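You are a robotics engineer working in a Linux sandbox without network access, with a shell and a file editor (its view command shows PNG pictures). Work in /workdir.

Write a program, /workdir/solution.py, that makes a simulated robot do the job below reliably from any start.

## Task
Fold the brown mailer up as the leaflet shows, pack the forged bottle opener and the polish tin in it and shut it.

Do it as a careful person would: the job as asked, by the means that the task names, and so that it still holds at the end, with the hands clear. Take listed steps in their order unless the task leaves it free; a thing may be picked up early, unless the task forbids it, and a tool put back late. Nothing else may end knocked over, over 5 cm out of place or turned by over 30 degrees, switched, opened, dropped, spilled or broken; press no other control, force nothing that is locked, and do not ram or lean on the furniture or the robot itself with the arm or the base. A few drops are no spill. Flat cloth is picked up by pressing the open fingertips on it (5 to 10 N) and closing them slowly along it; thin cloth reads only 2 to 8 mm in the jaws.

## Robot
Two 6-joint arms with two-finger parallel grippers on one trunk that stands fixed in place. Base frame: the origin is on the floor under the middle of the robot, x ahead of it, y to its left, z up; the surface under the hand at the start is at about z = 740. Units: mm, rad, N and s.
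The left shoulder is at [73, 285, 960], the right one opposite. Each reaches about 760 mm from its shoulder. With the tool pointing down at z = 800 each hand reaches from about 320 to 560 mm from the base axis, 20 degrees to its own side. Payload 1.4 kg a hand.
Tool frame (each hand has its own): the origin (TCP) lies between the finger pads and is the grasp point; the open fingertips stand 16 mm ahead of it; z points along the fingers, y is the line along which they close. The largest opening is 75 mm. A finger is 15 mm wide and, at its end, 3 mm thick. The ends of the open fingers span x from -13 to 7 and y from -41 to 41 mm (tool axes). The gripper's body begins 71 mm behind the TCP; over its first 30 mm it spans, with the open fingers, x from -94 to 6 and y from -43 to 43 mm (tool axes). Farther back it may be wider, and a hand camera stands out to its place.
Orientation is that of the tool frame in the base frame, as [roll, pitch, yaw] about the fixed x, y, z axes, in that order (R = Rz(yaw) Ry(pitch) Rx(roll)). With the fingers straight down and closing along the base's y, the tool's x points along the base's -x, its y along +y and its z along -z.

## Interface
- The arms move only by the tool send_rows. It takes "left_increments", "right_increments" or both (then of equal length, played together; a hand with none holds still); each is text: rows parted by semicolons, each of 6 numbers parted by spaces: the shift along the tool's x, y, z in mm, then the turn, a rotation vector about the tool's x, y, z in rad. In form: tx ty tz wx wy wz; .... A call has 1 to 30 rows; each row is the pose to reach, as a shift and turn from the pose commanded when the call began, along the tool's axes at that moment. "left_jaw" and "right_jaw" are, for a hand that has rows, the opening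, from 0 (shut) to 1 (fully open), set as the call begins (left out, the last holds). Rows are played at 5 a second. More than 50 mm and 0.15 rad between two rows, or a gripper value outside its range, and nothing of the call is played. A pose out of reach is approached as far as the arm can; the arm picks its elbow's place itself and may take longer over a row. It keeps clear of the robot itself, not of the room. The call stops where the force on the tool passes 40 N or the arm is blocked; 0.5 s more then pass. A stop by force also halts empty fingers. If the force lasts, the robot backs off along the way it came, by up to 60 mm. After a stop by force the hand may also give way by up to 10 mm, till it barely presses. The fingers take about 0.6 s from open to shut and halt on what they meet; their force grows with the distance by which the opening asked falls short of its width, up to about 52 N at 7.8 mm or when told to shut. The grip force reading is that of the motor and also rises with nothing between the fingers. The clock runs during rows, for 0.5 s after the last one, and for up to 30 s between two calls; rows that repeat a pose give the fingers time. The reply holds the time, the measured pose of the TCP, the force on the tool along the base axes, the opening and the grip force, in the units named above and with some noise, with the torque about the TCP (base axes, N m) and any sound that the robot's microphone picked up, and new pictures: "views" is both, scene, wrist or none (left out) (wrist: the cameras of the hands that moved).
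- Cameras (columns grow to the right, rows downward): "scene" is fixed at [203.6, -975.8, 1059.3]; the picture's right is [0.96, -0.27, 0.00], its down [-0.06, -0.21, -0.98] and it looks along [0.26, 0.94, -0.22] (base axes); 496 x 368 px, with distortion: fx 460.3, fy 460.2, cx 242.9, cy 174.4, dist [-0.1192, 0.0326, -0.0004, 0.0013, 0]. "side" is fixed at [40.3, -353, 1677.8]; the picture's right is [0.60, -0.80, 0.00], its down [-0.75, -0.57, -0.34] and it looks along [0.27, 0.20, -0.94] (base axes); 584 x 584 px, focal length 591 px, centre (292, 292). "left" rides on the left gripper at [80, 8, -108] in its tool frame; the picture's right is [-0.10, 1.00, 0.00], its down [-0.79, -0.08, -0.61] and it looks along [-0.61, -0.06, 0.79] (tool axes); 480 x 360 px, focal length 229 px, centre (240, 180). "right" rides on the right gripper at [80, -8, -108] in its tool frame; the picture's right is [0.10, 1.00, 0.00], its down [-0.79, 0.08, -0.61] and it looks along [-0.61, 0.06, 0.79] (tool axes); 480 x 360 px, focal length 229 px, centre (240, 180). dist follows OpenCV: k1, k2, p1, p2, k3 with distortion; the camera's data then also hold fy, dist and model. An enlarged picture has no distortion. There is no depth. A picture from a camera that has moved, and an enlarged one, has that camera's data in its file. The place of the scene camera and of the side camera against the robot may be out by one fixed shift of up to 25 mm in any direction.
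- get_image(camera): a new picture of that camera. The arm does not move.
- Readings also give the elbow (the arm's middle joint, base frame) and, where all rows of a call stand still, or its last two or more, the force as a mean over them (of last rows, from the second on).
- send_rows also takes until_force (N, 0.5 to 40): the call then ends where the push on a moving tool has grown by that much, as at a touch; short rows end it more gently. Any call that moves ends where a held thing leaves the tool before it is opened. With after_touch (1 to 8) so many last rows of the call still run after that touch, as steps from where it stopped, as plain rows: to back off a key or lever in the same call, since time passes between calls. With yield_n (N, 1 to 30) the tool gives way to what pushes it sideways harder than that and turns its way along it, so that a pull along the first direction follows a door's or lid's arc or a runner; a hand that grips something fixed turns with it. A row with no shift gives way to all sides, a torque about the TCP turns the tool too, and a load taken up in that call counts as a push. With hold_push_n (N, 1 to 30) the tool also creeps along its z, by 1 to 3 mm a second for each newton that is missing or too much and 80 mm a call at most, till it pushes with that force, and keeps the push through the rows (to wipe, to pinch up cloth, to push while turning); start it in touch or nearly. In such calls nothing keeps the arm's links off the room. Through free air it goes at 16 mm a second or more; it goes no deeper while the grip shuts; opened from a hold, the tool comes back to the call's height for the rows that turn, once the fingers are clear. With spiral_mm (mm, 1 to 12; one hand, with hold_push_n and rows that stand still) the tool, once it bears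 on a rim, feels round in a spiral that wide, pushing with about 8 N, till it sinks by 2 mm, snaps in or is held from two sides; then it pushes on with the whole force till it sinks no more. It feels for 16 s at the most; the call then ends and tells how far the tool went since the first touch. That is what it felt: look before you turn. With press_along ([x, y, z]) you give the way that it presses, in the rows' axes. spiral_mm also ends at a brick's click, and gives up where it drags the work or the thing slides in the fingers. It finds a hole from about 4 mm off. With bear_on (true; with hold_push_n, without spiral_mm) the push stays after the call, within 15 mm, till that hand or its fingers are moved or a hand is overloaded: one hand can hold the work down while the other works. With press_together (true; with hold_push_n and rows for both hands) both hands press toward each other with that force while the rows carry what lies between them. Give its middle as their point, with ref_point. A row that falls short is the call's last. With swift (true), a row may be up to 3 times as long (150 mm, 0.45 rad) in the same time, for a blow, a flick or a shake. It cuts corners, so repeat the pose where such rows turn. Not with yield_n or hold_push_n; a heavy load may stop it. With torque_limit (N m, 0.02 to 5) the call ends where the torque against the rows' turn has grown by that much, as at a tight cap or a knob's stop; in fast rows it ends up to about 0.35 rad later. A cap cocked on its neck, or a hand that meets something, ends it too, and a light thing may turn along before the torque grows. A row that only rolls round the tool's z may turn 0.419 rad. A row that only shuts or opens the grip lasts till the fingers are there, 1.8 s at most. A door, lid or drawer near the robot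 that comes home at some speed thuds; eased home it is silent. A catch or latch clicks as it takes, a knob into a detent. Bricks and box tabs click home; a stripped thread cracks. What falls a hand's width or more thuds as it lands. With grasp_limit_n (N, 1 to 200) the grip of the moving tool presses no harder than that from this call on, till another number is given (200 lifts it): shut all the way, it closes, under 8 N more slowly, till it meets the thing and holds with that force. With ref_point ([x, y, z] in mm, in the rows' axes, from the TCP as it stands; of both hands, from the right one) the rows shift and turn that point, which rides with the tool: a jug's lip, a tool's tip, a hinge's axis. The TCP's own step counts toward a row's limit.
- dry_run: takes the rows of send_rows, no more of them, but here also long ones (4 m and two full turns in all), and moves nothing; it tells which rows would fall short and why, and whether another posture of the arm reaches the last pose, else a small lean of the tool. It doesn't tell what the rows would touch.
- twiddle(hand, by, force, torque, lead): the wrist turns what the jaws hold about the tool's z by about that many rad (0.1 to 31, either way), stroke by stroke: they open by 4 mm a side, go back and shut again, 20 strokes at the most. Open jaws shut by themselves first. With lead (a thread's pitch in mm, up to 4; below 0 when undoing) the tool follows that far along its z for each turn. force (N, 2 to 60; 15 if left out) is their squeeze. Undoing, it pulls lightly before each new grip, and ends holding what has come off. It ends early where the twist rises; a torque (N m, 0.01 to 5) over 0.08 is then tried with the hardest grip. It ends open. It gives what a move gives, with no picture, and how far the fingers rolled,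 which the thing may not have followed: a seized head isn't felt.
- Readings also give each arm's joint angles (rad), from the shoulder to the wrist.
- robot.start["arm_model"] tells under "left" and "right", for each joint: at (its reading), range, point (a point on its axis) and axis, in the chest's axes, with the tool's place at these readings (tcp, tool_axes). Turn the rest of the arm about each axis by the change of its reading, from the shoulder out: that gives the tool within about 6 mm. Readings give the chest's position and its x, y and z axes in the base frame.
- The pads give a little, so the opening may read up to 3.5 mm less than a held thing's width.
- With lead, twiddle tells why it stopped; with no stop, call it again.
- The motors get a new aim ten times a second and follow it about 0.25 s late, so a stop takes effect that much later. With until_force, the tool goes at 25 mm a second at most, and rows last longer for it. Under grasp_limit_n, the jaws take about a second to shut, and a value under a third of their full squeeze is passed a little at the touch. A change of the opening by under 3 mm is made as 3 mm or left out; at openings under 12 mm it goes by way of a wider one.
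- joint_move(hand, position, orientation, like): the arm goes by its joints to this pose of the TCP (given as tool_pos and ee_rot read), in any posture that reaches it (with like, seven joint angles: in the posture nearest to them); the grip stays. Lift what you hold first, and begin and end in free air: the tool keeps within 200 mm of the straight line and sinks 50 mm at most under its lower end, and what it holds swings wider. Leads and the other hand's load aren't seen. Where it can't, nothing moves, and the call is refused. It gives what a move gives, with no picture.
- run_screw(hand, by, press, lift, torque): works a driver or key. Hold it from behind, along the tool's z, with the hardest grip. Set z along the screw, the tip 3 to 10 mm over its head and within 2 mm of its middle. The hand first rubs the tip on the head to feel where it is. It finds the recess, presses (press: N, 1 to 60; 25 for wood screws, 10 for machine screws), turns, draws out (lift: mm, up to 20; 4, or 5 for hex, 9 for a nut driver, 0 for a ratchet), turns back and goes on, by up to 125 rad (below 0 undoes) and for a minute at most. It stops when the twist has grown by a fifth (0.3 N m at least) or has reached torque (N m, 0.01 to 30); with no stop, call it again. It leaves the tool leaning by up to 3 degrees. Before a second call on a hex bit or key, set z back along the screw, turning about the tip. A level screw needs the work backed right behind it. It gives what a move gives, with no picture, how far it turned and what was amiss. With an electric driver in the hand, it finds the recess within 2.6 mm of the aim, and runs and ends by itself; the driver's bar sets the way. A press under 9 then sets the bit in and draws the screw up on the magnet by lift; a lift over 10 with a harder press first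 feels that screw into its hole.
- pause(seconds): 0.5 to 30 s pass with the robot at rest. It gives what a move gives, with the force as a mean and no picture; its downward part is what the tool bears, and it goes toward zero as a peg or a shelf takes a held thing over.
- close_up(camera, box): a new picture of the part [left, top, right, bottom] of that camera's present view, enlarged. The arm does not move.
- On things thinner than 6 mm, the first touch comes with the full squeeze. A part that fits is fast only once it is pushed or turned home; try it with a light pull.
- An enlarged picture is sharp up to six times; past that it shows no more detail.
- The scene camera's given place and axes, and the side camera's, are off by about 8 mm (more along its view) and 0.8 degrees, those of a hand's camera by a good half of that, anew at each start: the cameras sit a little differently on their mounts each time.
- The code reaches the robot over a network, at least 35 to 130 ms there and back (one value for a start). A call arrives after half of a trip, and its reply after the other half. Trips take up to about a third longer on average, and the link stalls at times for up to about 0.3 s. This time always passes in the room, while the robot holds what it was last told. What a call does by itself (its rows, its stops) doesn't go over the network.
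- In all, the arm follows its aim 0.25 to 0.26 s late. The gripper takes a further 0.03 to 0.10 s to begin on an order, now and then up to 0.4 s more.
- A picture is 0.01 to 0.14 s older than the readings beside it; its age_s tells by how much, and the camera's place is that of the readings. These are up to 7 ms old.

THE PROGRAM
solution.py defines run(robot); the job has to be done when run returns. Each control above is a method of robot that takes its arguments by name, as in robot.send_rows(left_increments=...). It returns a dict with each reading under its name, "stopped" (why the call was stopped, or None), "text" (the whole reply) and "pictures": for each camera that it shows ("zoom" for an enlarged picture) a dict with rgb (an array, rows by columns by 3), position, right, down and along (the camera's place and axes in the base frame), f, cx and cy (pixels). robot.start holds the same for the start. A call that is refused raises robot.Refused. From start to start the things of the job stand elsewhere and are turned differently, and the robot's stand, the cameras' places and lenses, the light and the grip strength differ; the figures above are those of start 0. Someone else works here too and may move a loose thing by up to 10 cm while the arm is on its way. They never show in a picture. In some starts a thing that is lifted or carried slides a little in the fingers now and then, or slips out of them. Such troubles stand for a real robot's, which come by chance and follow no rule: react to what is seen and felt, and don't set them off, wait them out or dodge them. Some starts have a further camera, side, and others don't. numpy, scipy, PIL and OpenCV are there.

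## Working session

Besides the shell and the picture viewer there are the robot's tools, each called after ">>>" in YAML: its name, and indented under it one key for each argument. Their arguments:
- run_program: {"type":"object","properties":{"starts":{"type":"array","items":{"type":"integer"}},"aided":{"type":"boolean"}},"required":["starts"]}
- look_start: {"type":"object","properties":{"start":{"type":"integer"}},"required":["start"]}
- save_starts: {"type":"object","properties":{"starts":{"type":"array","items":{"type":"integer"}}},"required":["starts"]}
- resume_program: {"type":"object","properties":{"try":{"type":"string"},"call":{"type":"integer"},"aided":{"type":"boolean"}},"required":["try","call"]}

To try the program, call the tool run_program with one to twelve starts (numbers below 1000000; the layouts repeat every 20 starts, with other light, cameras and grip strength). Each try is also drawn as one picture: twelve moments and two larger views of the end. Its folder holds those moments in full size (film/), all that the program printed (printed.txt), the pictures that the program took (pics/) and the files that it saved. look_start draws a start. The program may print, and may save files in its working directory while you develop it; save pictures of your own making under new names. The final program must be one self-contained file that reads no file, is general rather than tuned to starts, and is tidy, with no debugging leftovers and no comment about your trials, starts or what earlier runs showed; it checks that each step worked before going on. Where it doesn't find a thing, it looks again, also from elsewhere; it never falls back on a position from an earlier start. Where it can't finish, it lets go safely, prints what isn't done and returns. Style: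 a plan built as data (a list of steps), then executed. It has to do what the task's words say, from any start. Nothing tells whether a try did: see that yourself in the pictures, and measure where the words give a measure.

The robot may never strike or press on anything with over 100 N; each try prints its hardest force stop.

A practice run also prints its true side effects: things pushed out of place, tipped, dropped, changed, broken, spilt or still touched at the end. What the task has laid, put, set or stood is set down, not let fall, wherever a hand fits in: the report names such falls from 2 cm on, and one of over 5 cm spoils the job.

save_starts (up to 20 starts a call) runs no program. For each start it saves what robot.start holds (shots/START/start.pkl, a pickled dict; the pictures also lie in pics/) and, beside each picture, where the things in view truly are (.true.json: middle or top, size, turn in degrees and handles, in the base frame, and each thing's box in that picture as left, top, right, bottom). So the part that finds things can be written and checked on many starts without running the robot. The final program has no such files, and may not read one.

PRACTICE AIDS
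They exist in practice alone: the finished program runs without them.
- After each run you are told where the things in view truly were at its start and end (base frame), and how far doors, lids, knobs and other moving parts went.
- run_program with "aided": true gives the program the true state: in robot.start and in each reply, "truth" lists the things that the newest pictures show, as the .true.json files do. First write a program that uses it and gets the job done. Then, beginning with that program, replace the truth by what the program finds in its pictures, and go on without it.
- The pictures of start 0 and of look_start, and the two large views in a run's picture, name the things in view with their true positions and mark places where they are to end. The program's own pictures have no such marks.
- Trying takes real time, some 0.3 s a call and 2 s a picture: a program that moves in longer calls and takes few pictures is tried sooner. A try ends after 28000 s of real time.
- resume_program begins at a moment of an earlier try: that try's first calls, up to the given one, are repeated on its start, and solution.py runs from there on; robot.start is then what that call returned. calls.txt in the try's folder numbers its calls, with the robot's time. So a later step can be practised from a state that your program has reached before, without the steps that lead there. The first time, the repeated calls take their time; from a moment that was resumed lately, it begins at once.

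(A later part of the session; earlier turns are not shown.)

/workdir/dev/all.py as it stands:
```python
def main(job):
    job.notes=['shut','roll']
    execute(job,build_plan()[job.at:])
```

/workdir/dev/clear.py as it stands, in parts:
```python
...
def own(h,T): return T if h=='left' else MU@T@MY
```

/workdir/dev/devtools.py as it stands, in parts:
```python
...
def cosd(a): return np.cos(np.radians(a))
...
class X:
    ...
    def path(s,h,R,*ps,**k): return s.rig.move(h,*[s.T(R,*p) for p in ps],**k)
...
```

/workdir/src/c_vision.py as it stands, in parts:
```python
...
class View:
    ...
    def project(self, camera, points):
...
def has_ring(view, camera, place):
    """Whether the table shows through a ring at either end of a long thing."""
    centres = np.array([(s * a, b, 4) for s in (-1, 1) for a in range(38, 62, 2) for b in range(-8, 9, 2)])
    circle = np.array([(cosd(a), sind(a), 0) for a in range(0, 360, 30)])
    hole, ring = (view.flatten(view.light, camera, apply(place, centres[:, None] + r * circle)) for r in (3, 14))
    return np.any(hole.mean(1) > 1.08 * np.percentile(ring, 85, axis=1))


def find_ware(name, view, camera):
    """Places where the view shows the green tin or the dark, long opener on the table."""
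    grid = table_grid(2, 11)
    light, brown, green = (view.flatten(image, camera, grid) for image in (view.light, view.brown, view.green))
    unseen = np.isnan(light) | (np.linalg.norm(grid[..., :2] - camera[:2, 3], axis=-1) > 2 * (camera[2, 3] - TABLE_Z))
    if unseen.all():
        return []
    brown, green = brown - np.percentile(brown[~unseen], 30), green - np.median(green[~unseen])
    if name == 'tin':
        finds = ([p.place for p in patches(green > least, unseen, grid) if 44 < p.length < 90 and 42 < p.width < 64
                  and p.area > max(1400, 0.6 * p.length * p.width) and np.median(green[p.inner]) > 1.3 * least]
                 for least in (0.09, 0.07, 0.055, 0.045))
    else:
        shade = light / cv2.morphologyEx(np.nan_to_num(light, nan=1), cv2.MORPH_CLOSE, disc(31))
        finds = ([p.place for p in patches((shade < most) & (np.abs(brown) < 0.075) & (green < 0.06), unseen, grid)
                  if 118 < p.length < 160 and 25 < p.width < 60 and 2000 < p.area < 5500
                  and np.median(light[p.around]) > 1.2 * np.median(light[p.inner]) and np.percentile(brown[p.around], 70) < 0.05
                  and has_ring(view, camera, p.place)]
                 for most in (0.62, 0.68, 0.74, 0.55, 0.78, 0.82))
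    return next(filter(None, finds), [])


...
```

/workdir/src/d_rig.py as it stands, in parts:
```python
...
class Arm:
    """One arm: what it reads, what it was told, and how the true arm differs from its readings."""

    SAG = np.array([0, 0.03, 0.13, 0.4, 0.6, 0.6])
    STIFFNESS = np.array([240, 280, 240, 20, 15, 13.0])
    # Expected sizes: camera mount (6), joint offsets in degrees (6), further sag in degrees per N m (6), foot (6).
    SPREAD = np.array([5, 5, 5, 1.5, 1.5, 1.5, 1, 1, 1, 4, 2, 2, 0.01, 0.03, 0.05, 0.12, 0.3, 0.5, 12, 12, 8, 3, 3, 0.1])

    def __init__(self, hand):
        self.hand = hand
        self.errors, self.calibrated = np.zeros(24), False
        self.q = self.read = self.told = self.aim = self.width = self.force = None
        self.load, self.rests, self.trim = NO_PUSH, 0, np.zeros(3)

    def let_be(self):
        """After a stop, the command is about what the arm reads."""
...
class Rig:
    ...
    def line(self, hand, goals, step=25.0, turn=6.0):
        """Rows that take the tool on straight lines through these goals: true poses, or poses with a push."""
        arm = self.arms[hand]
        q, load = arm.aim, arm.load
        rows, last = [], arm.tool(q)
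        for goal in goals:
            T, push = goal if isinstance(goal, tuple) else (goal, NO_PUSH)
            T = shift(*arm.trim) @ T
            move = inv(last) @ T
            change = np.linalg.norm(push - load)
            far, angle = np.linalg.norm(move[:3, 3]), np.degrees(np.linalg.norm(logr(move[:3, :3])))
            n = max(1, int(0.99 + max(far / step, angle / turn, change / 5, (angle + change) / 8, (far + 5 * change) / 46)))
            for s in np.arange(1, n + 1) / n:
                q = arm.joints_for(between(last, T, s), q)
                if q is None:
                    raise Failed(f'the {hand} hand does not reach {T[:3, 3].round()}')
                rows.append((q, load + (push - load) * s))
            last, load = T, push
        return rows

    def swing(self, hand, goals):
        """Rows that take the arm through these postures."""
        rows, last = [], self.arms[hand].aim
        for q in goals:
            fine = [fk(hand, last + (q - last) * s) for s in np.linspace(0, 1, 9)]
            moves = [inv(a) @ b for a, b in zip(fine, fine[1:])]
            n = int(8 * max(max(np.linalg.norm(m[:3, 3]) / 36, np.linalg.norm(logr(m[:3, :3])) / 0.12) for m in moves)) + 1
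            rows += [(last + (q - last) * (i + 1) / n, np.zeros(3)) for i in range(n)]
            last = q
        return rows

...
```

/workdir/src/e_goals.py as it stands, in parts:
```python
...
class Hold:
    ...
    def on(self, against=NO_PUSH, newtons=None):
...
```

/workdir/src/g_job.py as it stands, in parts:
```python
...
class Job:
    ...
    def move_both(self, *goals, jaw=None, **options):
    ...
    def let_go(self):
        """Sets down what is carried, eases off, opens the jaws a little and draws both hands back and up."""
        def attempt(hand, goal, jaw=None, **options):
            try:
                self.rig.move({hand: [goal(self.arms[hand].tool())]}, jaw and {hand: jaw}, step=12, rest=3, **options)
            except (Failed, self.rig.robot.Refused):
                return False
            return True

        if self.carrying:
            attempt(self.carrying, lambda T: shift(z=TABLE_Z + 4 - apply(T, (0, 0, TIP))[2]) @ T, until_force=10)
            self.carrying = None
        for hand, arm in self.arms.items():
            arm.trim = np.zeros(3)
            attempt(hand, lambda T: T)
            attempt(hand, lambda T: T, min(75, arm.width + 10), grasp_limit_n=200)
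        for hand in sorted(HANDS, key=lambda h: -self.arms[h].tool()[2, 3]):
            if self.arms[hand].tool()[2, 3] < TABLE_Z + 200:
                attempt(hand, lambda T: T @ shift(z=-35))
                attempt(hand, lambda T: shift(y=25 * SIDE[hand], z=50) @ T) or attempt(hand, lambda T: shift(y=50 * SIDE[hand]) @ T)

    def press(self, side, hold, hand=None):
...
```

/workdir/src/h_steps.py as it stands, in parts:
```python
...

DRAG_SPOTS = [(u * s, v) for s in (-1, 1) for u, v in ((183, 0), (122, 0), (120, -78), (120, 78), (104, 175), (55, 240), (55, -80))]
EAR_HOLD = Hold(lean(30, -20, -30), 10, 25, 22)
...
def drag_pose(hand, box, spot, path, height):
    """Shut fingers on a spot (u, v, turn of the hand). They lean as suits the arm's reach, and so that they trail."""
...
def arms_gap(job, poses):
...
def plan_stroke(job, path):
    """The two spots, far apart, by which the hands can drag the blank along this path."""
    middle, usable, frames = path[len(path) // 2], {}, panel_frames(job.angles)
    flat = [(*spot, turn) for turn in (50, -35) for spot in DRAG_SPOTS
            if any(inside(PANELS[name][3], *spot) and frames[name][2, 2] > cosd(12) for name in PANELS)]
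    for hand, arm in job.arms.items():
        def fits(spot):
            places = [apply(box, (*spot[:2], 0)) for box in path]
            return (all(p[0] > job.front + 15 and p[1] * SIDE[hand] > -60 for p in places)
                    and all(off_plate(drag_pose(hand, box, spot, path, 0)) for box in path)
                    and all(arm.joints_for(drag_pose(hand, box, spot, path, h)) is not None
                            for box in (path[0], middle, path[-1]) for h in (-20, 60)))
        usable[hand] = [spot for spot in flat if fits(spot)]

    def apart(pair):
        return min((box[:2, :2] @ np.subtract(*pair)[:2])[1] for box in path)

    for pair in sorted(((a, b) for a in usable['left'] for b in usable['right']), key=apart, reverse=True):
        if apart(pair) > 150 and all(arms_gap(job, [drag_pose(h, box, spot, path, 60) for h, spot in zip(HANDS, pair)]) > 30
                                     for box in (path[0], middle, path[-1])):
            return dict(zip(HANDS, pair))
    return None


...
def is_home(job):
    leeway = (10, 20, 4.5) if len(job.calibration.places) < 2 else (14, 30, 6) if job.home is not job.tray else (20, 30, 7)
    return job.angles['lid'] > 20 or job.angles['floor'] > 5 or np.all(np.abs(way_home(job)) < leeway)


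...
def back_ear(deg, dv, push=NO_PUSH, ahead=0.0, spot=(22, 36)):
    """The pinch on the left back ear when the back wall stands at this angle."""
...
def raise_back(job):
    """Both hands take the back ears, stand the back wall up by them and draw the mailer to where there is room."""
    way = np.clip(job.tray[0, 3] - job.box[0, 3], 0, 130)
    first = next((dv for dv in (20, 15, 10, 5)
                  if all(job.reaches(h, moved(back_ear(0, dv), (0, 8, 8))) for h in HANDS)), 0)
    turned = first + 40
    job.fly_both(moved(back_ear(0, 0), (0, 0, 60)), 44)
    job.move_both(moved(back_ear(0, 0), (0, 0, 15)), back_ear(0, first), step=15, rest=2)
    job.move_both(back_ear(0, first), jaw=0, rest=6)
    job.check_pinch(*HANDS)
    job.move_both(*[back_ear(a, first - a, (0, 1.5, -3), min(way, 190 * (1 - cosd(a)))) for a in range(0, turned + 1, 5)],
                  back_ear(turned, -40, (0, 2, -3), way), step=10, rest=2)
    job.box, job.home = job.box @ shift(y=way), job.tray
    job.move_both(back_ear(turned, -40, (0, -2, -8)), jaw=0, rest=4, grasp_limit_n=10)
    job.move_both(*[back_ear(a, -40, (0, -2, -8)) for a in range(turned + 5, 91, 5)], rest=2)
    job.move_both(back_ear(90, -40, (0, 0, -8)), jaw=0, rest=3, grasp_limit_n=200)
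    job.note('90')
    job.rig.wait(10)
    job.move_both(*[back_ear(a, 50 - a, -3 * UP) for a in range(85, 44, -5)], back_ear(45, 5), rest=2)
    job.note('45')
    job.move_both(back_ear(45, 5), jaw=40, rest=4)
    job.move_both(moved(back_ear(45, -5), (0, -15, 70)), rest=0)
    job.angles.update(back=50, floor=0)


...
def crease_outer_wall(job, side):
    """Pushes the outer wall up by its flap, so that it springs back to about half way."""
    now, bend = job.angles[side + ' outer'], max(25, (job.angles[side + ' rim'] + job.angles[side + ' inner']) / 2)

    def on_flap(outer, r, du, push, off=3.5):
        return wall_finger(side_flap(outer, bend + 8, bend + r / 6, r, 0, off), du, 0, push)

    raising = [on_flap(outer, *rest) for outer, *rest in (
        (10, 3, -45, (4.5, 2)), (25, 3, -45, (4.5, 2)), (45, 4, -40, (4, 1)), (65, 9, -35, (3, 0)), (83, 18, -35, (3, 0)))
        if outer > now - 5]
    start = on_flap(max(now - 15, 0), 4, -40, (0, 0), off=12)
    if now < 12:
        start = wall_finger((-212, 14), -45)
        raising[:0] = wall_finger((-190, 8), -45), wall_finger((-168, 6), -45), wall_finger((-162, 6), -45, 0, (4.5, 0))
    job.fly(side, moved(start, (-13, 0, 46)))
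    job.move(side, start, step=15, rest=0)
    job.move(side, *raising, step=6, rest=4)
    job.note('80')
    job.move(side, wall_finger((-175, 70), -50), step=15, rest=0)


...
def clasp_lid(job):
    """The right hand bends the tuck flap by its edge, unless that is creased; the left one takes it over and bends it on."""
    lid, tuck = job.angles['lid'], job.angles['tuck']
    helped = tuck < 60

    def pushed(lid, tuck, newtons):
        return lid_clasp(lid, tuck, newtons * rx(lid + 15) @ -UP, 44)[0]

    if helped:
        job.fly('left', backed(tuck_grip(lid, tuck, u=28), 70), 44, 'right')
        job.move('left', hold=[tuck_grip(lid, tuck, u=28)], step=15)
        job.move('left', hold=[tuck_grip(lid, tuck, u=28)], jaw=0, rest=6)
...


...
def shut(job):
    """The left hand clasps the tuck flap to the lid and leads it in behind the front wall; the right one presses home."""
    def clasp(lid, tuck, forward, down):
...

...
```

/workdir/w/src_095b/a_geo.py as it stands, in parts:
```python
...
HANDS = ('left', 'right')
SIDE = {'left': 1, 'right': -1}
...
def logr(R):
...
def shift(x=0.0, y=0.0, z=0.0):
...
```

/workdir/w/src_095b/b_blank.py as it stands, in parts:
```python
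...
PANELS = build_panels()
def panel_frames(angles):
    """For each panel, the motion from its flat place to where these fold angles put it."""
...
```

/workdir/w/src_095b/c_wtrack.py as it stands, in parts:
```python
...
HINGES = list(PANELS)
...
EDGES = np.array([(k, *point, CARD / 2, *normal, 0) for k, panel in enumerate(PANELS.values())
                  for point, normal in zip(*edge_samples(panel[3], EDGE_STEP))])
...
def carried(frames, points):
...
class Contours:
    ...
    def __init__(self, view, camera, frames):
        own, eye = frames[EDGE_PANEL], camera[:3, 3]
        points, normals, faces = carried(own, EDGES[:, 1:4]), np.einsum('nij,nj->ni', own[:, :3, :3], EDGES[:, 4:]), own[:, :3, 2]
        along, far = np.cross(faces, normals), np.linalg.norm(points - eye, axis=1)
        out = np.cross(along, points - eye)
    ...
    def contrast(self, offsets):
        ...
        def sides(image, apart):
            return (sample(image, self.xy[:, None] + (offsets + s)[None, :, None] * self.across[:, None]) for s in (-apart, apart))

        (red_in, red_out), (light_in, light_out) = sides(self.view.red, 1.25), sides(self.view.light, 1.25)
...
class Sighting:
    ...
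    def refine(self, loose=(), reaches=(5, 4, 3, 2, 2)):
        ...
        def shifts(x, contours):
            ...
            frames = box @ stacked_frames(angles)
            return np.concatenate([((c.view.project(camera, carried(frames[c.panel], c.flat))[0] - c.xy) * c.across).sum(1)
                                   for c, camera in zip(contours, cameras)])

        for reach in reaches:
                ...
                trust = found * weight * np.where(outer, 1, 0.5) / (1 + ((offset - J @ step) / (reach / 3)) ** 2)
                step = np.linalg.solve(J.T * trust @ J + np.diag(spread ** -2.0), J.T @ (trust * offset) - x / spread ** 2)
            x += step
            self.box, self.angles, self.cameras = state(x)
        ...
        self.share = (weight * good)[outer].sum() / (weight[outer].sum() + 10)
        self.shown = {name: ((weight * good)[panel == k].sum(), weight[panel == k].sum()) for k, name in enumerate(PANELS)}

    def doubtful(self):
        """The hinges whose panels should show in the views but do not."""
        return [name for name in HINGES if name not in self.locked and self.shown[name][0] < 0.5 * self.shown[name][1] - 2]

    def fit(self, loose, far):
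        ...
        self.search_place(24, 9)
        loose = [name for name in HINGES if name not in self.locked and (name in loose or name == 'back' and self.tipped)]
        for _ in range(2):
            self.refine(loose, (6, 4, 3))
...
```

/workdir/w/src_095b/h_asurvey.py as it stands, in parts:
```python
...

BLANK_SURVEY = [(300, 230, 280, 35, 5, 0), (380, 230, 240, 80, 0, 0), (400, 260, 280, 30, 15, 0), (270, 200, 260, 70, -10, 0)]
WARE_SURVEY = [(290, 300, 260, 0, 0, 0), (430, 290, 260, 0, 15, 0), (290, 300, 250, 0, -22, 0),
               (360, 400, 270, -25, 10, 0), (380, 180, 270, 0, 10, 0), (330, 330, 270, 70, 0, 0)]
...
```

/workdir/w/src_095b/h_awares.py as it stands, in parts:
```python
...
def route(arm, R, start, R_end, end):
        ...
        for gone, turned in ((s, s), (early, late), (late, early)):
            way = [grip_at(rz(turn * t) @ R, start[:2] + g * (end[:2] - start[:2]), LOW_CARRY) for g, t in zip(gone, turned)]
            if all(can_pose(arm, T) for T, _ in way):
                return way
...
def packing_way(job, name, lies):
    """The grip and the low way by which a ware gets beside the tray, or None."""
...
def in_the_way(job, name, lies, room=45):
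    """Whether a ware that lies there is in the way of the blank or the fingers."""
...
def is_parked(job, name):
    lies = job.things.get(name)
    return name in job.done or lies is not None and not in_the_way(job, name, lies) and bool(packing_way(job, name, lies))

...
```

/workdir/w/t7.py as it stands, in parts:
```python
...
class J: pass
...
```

```bash
cd /workdir; python3 - <<'E'
def rep(p,*pairs):
    s=open('src/'+p).read()
    for a,b in pairs:
        assert s.count(a)==1,(p,a,s.count(a)); s=s.replace(a,b)
    open('src/'+p,'w').write(s)
rep('c_vision.py',("""np.median(light[p.inner]) and np.percentile(brown[p.around], 70) < 0.05
                  and has_ring""","""np.median(light[p.inner])
                  and np.percentile(brown[p.around], 70) < 0.05 and has_ring"""))
rep('c_wtrack.py',("""        points, normals, faces = carried(own, EDGES[:, 1:4]), np.einsum('nij,nj->ni', own[:, :3, :3], EDGES[:, 4:]), own[:, :3, 2]
""","""        points, faces = carried(own, EDGES[:, 1:4]), own[:, :3, 2]
        normals = np.einsum('nij,nj->ni', own[:, :3, :3], EDGES[:, 4:])
"""),("self.across[:, None]) for s in (-apart, apart))","self.across[:, None])\n                    for s in (-apart, apart))"),
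("""            return np.concatenate([((c.view.project(camera, carried(frames[c.panel], c.flat))[0] - c.xy) * c.across).sum(1)
                                   for c, camera in zip(contours, cameras)])
""","""            pixels = (c.view.project(T, carried(frames[c.panel], c.flat))[0] for c, T in zip(contours, cameras))
            return np.concatenate([((xy - c.xy) * c.across).sum(1) for c, xy in zip(contours, pixels)])
"""),("np.diag(spread ** -2.0), J.T @ (trust","np.diag(spread ** -2.0),\n                                       J.T @ (trust"),
("weight[panel == k].sum()) for k, name in enumerate(PANELS)}","weight[panel == k].sum())\n                      for k, name in enumerate(PANELS)}"),
("        return [name for name in HINGES if name not in self.locked and self.shown[name][0] < 0.5 * self.shown[name][1] - 2]","        return [name for name, (shown, due) in self.shown.items() if name not in self.locked and shown < 0.5 * due - 2]"),
("        loose = [name for name in HINGES if name not in self.locked and (name in loose or","        loose = [name for name in HINGES\n                 if name not in self.locked and (name in loose or"))
rep('d_rig.py',("1, 1, 1, 4, 2, 2, 0.01, 0.03","1, 1, 1, 4, 2, 2,\n                       0.01, 0.03"),
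("            n = max(1, int(0.99 + max(far / step, angle / turn, change / 5, (angle + change) / 8, (far + 5 * change) / 46)))\n",
 "            needed = max(far / step, angle / turn, change / 5, (angle + change) / 8, (far + 5 * change) / 46)\n            n = max(1, int(0.99 + needed))\n"),
("            n = int(8 * max(max(np.linalg.norm(m[:3, 3]) / 36, np.linalg.norm(logr(m[:3, :3])) / 0.12) for m in moves)) + 1\n",
 "            longest = max(max(np.linalg.norm(m[:3, 3]) / 36, np.linalg.norm(logr(m[:3, :3])) / 0.12) for m in moves)\n            n = int(8 * longest) + 1\n"))
rep('g_job.py',("                attempt(hand, lambda T: shift(y=25 * SIDE[hand], z=50) @ T) or attempt(hand, lambda T: shift(y=50 * SIDE[hand]) @ T)\n",
"                if not attempt(hand, lambda T: shift(y=25 * SIDE[hand], z=50) @ T):\n                    attempt(hand, lambda T: shift(y=50 * SIDE[hand]) @ T)\n"))
rep('h_asurvey.py',("(380, 230, 240, 80, 0, 0), (400","(380, 230, 240, 80, 0, 0),\n                (400"))
rep('h_awares.py',("LOW_CARRY) for g, t in zip(gone, turned)]","LOW_CARRY)\n                   for g, t in zip(gone, turned)]"),
("    return name in job.done or lies is not None and not in_the_way(job, name, lies) and bool(packing_way(job, name, lies))",
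 "    if name in job.done:\n        return True\n    return lies is not None and not in_the_way(job, name, lies) and bool(packing_way(job, name, lies))"))
rep('h_steps.py',("for s in (-1, 1) for u, v in ((183","for s in (-1, 1)\n              for u, v in ((183"),
("""    for pair in sorted(((a, b) for a in usable['left'] for b in usable['right']), key=apart, reverse=True):
        if apart(pair) > 150 and all(arms_gap(job, [drag_pose(h, box, spot, path, 60) for h, spot in zip(HANDS, pair)]) > 30
                                     for box in (path[0], middle, path[-1])):
""","""    for pair in sorted(product(usable['left'], usable['right']), key=apart, reverse=True):
        hovering = ([drag_pose(h, box, spot, path, 60) for h, spot in zip(HANDS, pair)] for box in stages)
        if apart(pair) > 150 and all(arms_gap(job, poses) > 30 for poses in hovering):
"""),
("    middle, usable, frames = path[len(path) // 2], {}, panel_frames(job.angles)","    stages, usable, frames = (path[0], path[len(path) // 2], path[-1]), {}, panel_frames(job.angles)"),
("for box in (path[0], middle, path[-1]) for h in","for box in stages for h in"),
("    leeway = (10, 20, 4.5) if len(job.calibration.places) < 2 else (14, 30, 6) if job.home is not job.tray else (20, 30, 7)\n",
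 "    \"\"\"Whether the mailer lies at its working place; the leeway grows as the work goes on.\"\"\"\n    first, walled = len(job.calibration.places) < 2, job.home is job.tray\n    leeway = (10, 20, 4.5) if first else (20, 30, 7) if walled else (14, 30, 6)\n"),
("""    job.move_both(*[back_ear(a, first - a, (0, 1.5, -3), min(way, 190 * (1 - cosd(a)))) for a in range(0, turned + 1, 5)],
                  back_ear(turned""","""    rising = [back_ear(a, first - a, (0, 1.5, -3), min(way, 190 * (1 - cosd(a)))) for a in range(0, turned + 1, 5)]
    job.move_both(*rising, back_ear(turned"""),
("""    raising = [on_flap(outer, *rest) for outer, *rest in (
        (10, 3, -45, (4.5, 2)), (25, 3, -45, (4.5, 2)), (45, 4, -40, (4, 1)), (65, 9, -35, (3, 0)), (83, 18, -35, (3, 0)))
        if outer > now - 5]
""","""    stages = [(10, 3, -45, (4.5, 2)), (25, 3, -45, (4.5, 2)), (45, 4, -40, (4, 1)), (65, 9, -35, (3, 0)),
              (83, 18, -35, (3, 0))]
    raising = [on_flap(*stage) for stage in stages if stage[0] > now - 5]
"""),
("The right hand bends the tuck flap by its edge, unless that is creased; the left one takes it over and bends it on.","The right hand bends the tuck flap by its edge, unless it is creased; the left one takes over and bends on."),
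("The left hand clasps the tuck flap to the lid and leads it in behind the front wall; the right one presses home.","The left hand clasps the tuck flap to the lid and leads it in behind the front wall; the right presses home."))
E
awk 'length>120 && $0 !~ /^ *(job\.note|say)\(/ {print FILENAME":"FNR": "$0}' src/*.py; ./mk.sh dev/all.py; head -30 dev/mock.py; timeout 500 python3 dev/mock.py 2>&1 | tail -20;  python3 w/t7.py "[(s,0) for s in (0,6,9)]" | sed 's/opener.*tin[^(]*//' | cut -c1-200
```

```text
"""Kinematic stand-in for the robot: lints a dev program for reach and clearances."""
import sys,pickle,glob,runpy,os,numpy as np
from scipy.spatial.transform import Rotation
G=runpy.run_path('/workdir/solution.py'); globals().update({k:v for k,v in G.items() if not k.startswith('__')})
exec(open('/workdir/dev/clear.py').read())
Dev.felt=lambda s,side,hand=None:(np.zeros(3),np.array([20.,0,0]))
class Mock:
    is_mock=True
    class Refused(Exception): pass
    def __init__(s,r):
        s.q={h:np.delete(r[h+'_joint angles'],2) for h in HANDS}; s.T={h:fk(h,s.q[h]) for h in HANDS}; s.w={h:r[h+'_width'] for h in HANDS}; s.n=0; s.t=0; s.start=s.reply(); s.job=None
    def reply(s):
        r={'stopped':None,'text':'click','pictures':{},'t':s.t}
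        for h in HANDS:
            r.update({h+'_tool_pos':s.T[h][:3,3],h+'_ee_rot':Rotation.from_matrix(s.T[h][:3,:3]).as_euler('xyz'),h+'_joint angles':np.insert(s.q[h],2,0),h+'_width':s.w[h],h+'_contact_force':[0,0,0],h+'_finger_force':0})
        return r
    def send_rows(s,**k):
        s.n+=1; rows={h:[np.array(x.split(),float) for x in k[h+'_increments'].split(';')] for h in HANDS if h+'_increments' in k}
        T0=dict(s.T); worst={}; job=s.job; f=sys._getframe()
        while f and f.f_code.co_name!='play': f=f.f_back
        plan,first=f.f_locals['rows'],0; names=[]
        while f:
            if 'solution' in f.f_code.co_filename: names.append('%s:%d'%(f.f_code.co_name,f.f_lineno))
            f=f.f_back
        for h in rows:
            if h+'_jaw' in k: s.w[h]=max(2.2,k[h+'_jaw']*75)
        for i in range(len(next(iter(rows.values())))):
            s.t+=.2; C={}
            for h in rows:
                T=T0[h]@pose(rotv(rows[h][i][3:]),rows[h][i][:3]); d=inv(s.T[h])@T

crease_rim:1590 | arms 24,24,25,23
seat:1837 press:1108 | l body/tuck 0,-1,0,-1
seat:1840 | l body/tuck 0,-1,0,-1
seat:1837 press:1108 | r body/tuck 0,-1,-1,0
seat:1840 | r body/tuck 0,-1,-1,0
shut:1968 clasp_lid:1950 | l body/tuck -3,-3,-3,-3
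shut:1968 clasp:1964 | l body/tuck -4,-4,-4,-4
shut:1969 clasp:1964 | l body/tuck -6,-6,-6,-6
shut:1971 clasp:1964 | l body/tuck -11,-11,-11,-11
shut:1975 | r motor/tuck -28,-28,-28,-28
shut:1981 | r motor/tuck -26,-26,-26,-26 | r motor/lid -27,-27,-27,-27
shut:1985 | r motor/lid -27,-27,-27,-27 | r motor/tuck -25,-25,-25,-25 | r body/tuck -12,-12,-12,-12
lift_side_flap:1563 lift_edge:1134 | arms .,25,26,26
lift_side_flap:1563 lift_edge:1136 | arms .,26,26,26
crease_rim:1583 | plate left .,.,14,.
crease_rim:1584 | plate left .,.,15,.
crease_rim:1583 | plate right .,.,.,14
crease_rim:1584 | plate right .,.,.,15
0 0 (-183, 0, 50), (120, 78, 50)] 2s
6 0 (104, 175, 50), (-120, -78, 50)] [(55, 240, 50), (-55, -80, 50)] [(-104, 175, 50), (120, -78, 50)] [(-120, 78, 50), (183, 0, 50)] 4s
9 0 (-183, 0, 50), (183, 0, 50)] 0s
```

```bash
cd /workdir; timeout 560 python3 w/t15.py "096_start4[0-3]" 2>&1 | tail -12 | cut -c1-200
```

```text
79 share [0.63, 0.67, 0.73, 0.79, 0.84] pose [[0.9, 0.6, 0.1], [2.0, 1.5, 0.6], [2.8, 2.2, 0.7]]
  front 51 [-3.0, -3.0, -1.0, 1.0, 2.0] big 0
  back 51 [-1.0, -1.0, 0.0, 1.0, 1.0] big 0
  lid 79 [-4.0, -3.0, -0.0, 6.0, 20.0] big 1
  front ear 110 [-4.0, -3.0, 0.0, 4.0, 5.0] big 0
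  back ear 110 [-3.0, -3.0, 1.0, 4.0, 5.0] big 0
  outer 110 [-2.0, -2.0, 0.0, 3.0, 4.0] big 0
  wing 126 [-4.0, -2.0, -0.0, 3.0, 4.0] big 0
  flap 110 [-7.0, -4.0, -1.0, 8.0, 9.0] big 0
[('6_41', 492, 'lid', 20)]
```

```bash
cd /workdir && python3 fin.py && wc solution.py && python3 -m py_compile solution.py && grep -n -i -E "say|note|truth|open\(|pickle|imwrite|\.save|debug|trial|start [0-9]" solution.py | head -30; sed -n 1,60p solution.py
```

```text
 2047 12514 96904 solution.py
1806:    """Notes that a side's tabs have clicked into the floor, which fixes these folds."""
2009:    """Runs an action. If it goes wrong, says so and draws the hands back."""
"""Folds a flat mailer into a box, packs a bottle opener and a polish tin in it and shuts it.

The hand cameras find the blank, learn the arms' errors from its outline and follow every fold from then on.
The plan at the end of this file lists the steps; each is checked by sight or touch and repeated where needed.
Lengths are in mm, forces in N, and angles in degrees unless they are joint angles.
"""

import re
from collections import Counter, namedtuple
from itertools import chain as chained, product

import cv2
import numpy as np
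from scipy.optimize import least_squares
from scipy.spatial.transform import Rotation

TABLE_Z = 740.0
TIP = 16.0
HANDS = ('left', 'right')
SIDE = {'left': 1, 'right': -1}
OTHER = {'left': 'right', 'right': 'left'}


class Failed(Exception):
    """A step that could not be done."""


# ---------------------------------------------------------------- poses

def rod(axis, angle):
    """Rotation matrix about a unit axis."""
    x, y, z = axis
    k = np.array([[0, -z, y], [z, 0, -x], [-y, x, 0]], float)
    return np.eye(3) + np.sin(angle) * k + (1 - np.cos(angle)) * k @ k


def rotv(v):
    angle = np.linalg.norm(v)
    return rod(np.asarray(v) / angle, angle) if angle > 1e-12 else np.eye(3)


def logr(R):
    v = np.array([R[2, 1] - R[1, 2], R[0, 2] - R[2, 0], R[1, 0] - R[0, 1]]) / 2
    s, c = np.linalg.norm(v), (np.trace(R) - 1) / 2
    if c < -0.99:
        return Rotation.from_matrix(R).as_rotvec()
    return v * (np.arctan2(s, c) / s) if s > 1e-12 else v


def rx(deg):
    return rod((1, 0, 0), np.radians(deg))


def ry(deg):
    return rod((0, 1, 0), np.radians(deg))


def rz(deg):
    return rod((0, 0, 1), np.radians(deg))
```

>>> run_program:
  starts: [60,61,62,63,64,65,66,67,68,69,70,71]
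  aided: false

```text
start 60: the program ran to its end; ended at 1082 s after 473 calls; force stops 0; side effects: none; picture: runs/099_start60/film.png
truly, at the start (base frame, mm): brown mailer middle [262.0, -146.0, 741.0], turned -121.0 degrees; forged bottle opener middle [541.0, -354.0, 750.0], turned -134.0 degrees; brown mailer inside top [266.0, -148.0, 743.0], turned -121.0 degrees; polish tin middle [397.0, 161.0, 750.0], turned -173.0 degrees; brown mailer right back ear middle [271.0, -291.0, 741.0], turned to 0.0 degrees (shut 90.0, open 0.0); brown mailer left front ear middle [254.0, -2.0, 741.0], turned to -0.0 degrees (shut 90.0, open 0.0); brown mailer left wall top middle [342.0, -13.0, 741.0], turned to 0.0 degrees (shut 90.0, open 0.0); brown mailer right outer wall middle [198.0, -254.0, 741.0], turned to -0.0 degrees (shut 90.0, open 0.0); brown mailer left inner wall middle [357.0, 12.0, 741.0], turned to 0.0 degrees (shut 90.0, open 0.0); brown mailer left outer wall middle [326.0, -39.0, 741.0], turned to -0.0 degrees (shut 90.0, open 0.0); brown mailer right wall top middle [183.0, -279.0, 741.0], turned to 0.0 degrees (shut 90.0, open 0.0); brown mailer right lid wing middle [350.0, -323.0, 741.0], turned to 0.0 degrees (shut 90.0, open 0.0); brown mailer right inner wall middle [168.0, -305.0, 741.0], turned to 0.0 degrees (shut 90.0, open 0.0); brown mailer back wall middle [334.0, -189.0, 741.0], turned to -0.0 degrees (shut 90.0, open 0.0); brown mailer lid middle [404.0, -231.0, 741.0], turned to -0.0 degrees (shut 90.0, open 0.0); brown mailer front wall middle [191.0, -104.0, 741.0], turned to 0.0 degrees (shut 90.0, open 0.0)
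truly, at the end (base frame, mm): brown mailer middle [397.0, -11.0, 741.0], turned -89.0 degrees; forged bottle opener middle [417.0, -10.0, 753.0], turned -89.0 degrees; brown mailer left wall top middle [395.0, 85.0, 794.0], turned to 92.0 degrees (shut 90.0, open 0.0); brown mailer right wall top middle [398.0, -106.0, 794.0], turned to 92.4 degrees (shut 90.0, open 0.0); brown mailer left front ear middle [363.0, 84.0, 767.0], turned to 89.5 degrees (shut 90.0, open 0.0); brown mailer left outer wall middle [395.0, 88.0, 768.0], turned to 89.5 degrees (shut 90.0, open 0.0); brown mailer right outer wall middle [398.0, -109.0, 768.0], turned to 89.5 degrees (shut 90.0, open 0.0); brown mailer left lid wing middle [395.0, 76.0, 773.0], turned to 91.4 degrees (shut 90.0, open 0.0); brown mailer right lid wing middle [398.0, -96.0, 773.0], turned to 93.5 degrees (shut 90.0, open 0.0); brown mailer left inner wall middle [395.0, 81.0, 768.0], turned to 87.2 degrees (shut 90.0, open 0.0); brown mailer right inner wall middle [398.0, -102.0, 768.0], turned to 86.8 degrees (shut 90.0, open 0.0); brown mailer left back ear middle [426.0, 85.0, 766.0], turned to 89.5 degrees (shut 90.0, open 0.0); brown mailer right back ear middle [429.0, -105.0, 766.0], turned to 89.5 degrees (shut 90.0, open 0.0); brown mailer lid middle [397.0, -11.0, 792.0], turned to 91.1 degrees (shut 90.0, open 0.0); brown mailer front wall middle [340.0, -11.0, 768.0], turned to 89.1 degrees (shut 90.0, open 0.0); brown mailer tuck flap middle [343.0, -11.0, 767.0], turned to 88.5 degrees (shut 90.0, open 0.0)
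truly, parts that move: brown mailer right back ear turns from 90 (shut) to 0 (open) degrees: 0 at the start, -0.1 to 154.7 on the way, 89.5 at the end; brown mailer left front ear turns from 90 (shut) to 0 (open) degrees: -0 at the start, -14.8 to 149.6 on the way, 89.5 at the end; brown mailer left wall top turns from 90 (shut) to 0 (open) degrees: 0 at the start, -0.2 to 98.1 on the way, 92 at the end; brown mailer right outer wall turns from 90 (shut) to 0 (open) degrees: -0 at the start, -0.1 to 90.5 on the way, 89.5 at the end; brown mailer left inner wall turns from 90 (shut) to 0 (open) degrees: 0 at the start, -0.7 to 107.7 on the way, 87.2 at the end; brown mailer left outer wall turns from 90 (shut) to 0 (open) degrees: -0 at the start, -0.3 to 90.5 on the way, 89.5 at the end; brown mailer right wall top turns from 90 (shut) to 0 (open) degrees: 0 at the start, -0.3 to 99.3 on the way, 92.4 at the end; brown mailer right lid wing turns from 90 (shut) to 0 (open) degrees: 0 at the start, 0 to 157.4 on the way, 93.5 at the end
Could not raise the front wall at this attempt: the left hand has missed the card
The mailer is folded, packed and shut.

start 61: the program ran to its end; ended at 1010 s after 438 calls; force stops 1, the hardest at 40 N; side effects: none; picture: runs/099_start61/film.png
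truly, at the start (base frame, mm): brown mailer middle [429.0, 12.0, 741.0], turned -115.0 degrees; forged bottle opener middle [604.0, -256.0, 750.0], turned 82.0 degrees; brown mailer inside top [433.0, 11.0, 743.0], turned -115.0 degrees; polish tin middle [615.0, 225.0, 750.0], turned -121.0 degrees; brown mailer right inner wall middle [352.0, -155.0, 741.0], turned to 0.0 degrees (shut 90.0, open 0.0); brown mailer left front ear middle [405.0, 155.0, 741.0], turned to -0.0 degrees (shut 90.0, open 0.0); brown mailer left inner wall middle [506.0, 180.0, 741.0], turned to 0.0 degrees (shut 90.0, open 0.0); brown mailer right wall top middle [364.0, -128.0, 741.0], turned to 0.0 degrees (shut 90.0, open 0.0)
truly, at the end (base frame, mm): brown mailer middle [394.0, -12.0, 741.0], turned -92.0 degrees; forged bottle opener middle [413.0, -14.0, 753.0], turned -92.0 degrees; brown mailer inside top [398.0, -13.0, 743.0], turned -92.0 degrees; polish tin middle [368.0, -11.0, 753.0], turned -125.0 degrees; brown mailer right wall top middle [391.0, -108.0, 794.0], turned to 92.4 degrees (shut 90.0, open 0.0); brown mailer left wall top middle [397.0, 83.0, 794.0], turned to 92.2 degrees (shut 90.0, open 0.0); brown mailer right front ear middle [359.0, -106.0, 767.0], turned to 89.5 degrees (shut 90.0, open 0.0); brown mailer left front ear middle [365.0, 84.0, 767.0], turned to 89.5 degrees (shut 90.0, open 0.0); brown mailer right outer wall middle [391.0, -111.0, 768.0], turned to 89.5 degrees (shut 90.0, open 0.0); brown mailer left outer wall middle [397.0, 86.0, 768.0], turned to 89.5 degrees (shut 90.0, open 0.0); brown mailer right lid wing middle [391.0, -99.0, 773.0], turned to 91.4 degrees (shut 90.0, open 0.0); brown mailer right inner wall middle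 [391.0, -104.0, 768.0], turned to 86.8 degrees (shut 90.0, open 0.0); brown mailer left lid wing middle [397.0, 74.0, 773.0], turned to 90.8 degrees (shut 90.0, open 0.0); brown mailer left inner wall middle [397.0, 79.0, 768.0], turned to 87.0 degrees (shut 90.0, open 0.0); brown mailer right back ear middle [422.0, -109.0, 766.0], turned to 89.5 degrees (shut 90.0, open 0.0); brown mailer left back ear middle [428.0, 82.0, 766.0], turned to 89.5 degrees (shut 90.0, open 0.0)
truly, parts that move: brown mailer right inner wall turns from 90 (shut) to 0 (open) degrees: 0 at the start, -0.2 to 108.6 on the way, 86.8 at the end; brown mailer left front ear turns from 90 (shut) to 0 (open) degrees: -0 at the start, -13 to 149.3 on the way, 89.5 at the end; brown mailer left inner wall turns from 90 (shut) to 0 (open) degrees: 0 at the start, -0.6 to 107.6 on the way, 87 at the end; brown mailer right wall top turns from 90 (shut) to 0 (open) degrees: 0 at the start, -0.3 to 98.7 on the way, 92.4 at the end; brown mailer right outer wall turns from 90 (shut) to 0 (open) degrees: -0 at the start, -0.2 to 90.5 on the way, 89.5 at the end; brown mailer right front ear turns from 90 (shut) to 0 (open) degrees: -0 at the start, -13 to 149.8 on the way, 89.5 at the end; brown mailer right back ear turns from 90 (shut) to 0 (open) degrees: 0 at the start, 0 to 155.5 on the way, 89.5 at the end; brown mailer front wall turns from 90 (shut) to 0 (open) degrees: 0 at the start, 0 to 142.5 on the way, 89.1 at the end
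Could not roll the right wall in at this attempt: stopped in row 2 (left hand): the force on the tool passed its limit at 40 N (the readings are from after the stop); the commanded pose is now the measured one
The mailer is folded, packed and shut.

start 62: the program ran to its end; ended at 1031 s after 428 calls; force stops 0; side effects: none; picture: runs/099_start62/film.png
truly, at the start (base frame, mm): brown mailer middle [340.0, 4.0, 741.0], turned -109.0 degrees; forged bottle opener middle [543.0, -180.0, 750.0], turned -156.0 degrees; brown mailer inside top [344.0, 2.0, 743.0], turned -109.0 degrees; polish tin middle [529.0, 232.0, 750.0], turned 66.0 degrees; brown mailer right inner wall middle [281.0, -171.0, 741.0], turned to 0.0 degrees (shut 90.0, open 0.0); brown mailer right wall top middle [290.0, -143.0, 741.0], turned to 0.0 degrees (shut 90.0, open 0.0); brown mailer right back ear middle [379.0, -136.0, 741.0], turned to 0.0 degrees (shut 90.0, open 0.0); brown mailer right outer wall middle [300.0, -115.0, 741.0], turned to -0.0 degrees (shut 90.0, open 0.0); brown mailer left inner wall middle [400.0, 178.0, 741.0], turned to 0.0 degrees (shut 90.0, open 0.0); brown mailer left front ear middle [302.0, 143.0, 741.0], turned to -0.0 degrees (shut 90.0, open 0.0); brown mailer right lid wing middle [463.0, -151.0, 741.0], turned to 0.0 degrees (shut 90.0, open 0.0); brown mailer left wall top middle [391.0, 150.0, 741.0], turned to 0.0 degrees (shut 90.0, open 0.0); brown mailer right front ear middle [224.0, -83.0, 741.0], turned to -0.0 degrees (shut 90.0, open 0.0)
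truly, at the end (base frame, mm): brown mailer middle [385.0, -5.0, 741.0], turned -90.0 degrees; forged bottle opener middle [401.0, -6.0, 753.0], turned -89.0 degrees; brown mailer inside top [389.0, -5.0, 743.0], turned -90.0 degrees; polish tin middle [360.0, -2.0, 753.0], turned 85.0 degrees; brown mailer left wall top middle [386.0, 90.0, 794.0], turned to 92.3 degrees (shut 90.0, open 0.0); brown mailer right wall top middle [385.0, -101.0, 794.0], turned to 92.7 degrees (shut 90.0, open 0.0); brown mailer left front ear middle [354.0, 90.0, 767.0], turned to 89.5 degrees (shut 90.0, open 0.0); brown mailer left outer wall middle [386.0, 93.0, 768.0], turned to 89.5 degrees (shut 90.0, open 0.0); brown mailer right front ear middle [353.0, -100.0, 767.0], turned to 89.5 degrees (shut 90.0, open 0.0); brown mailer left lid wing middle [386.0, 82.0, 773.0], turned to 90.3 degrees (shut 90.0, open 0.0); brown mailer left inner wall middle [386.0, 86.0, 768.0], turned to 86.9 degrees (shut 90.0, open 0.0); brown mailer right outer wall middle [385.0, -104.0, 768.0], turned to 89.5 degrees (shut 90.0, open 0.0); brown mailer right lid wing middle [385.0, -92.0, 773.0], turned to 90.7 degrees (shut 90.0, open 0.0); brown mailer right inner wall middle [385.0, -97.0, 768.0], turned to 86.6 degrees (shut 90.0, open 0.0); brown mailer left back ear middle [417.0, 90.0, 766.0], turned to 89.5 degrees (shut 90.0, open 0.0); brown mailer right back ear middle [416.0, -101.0, 766.0], turned to 89.5 degrees (shut 90.0, open 0.0)
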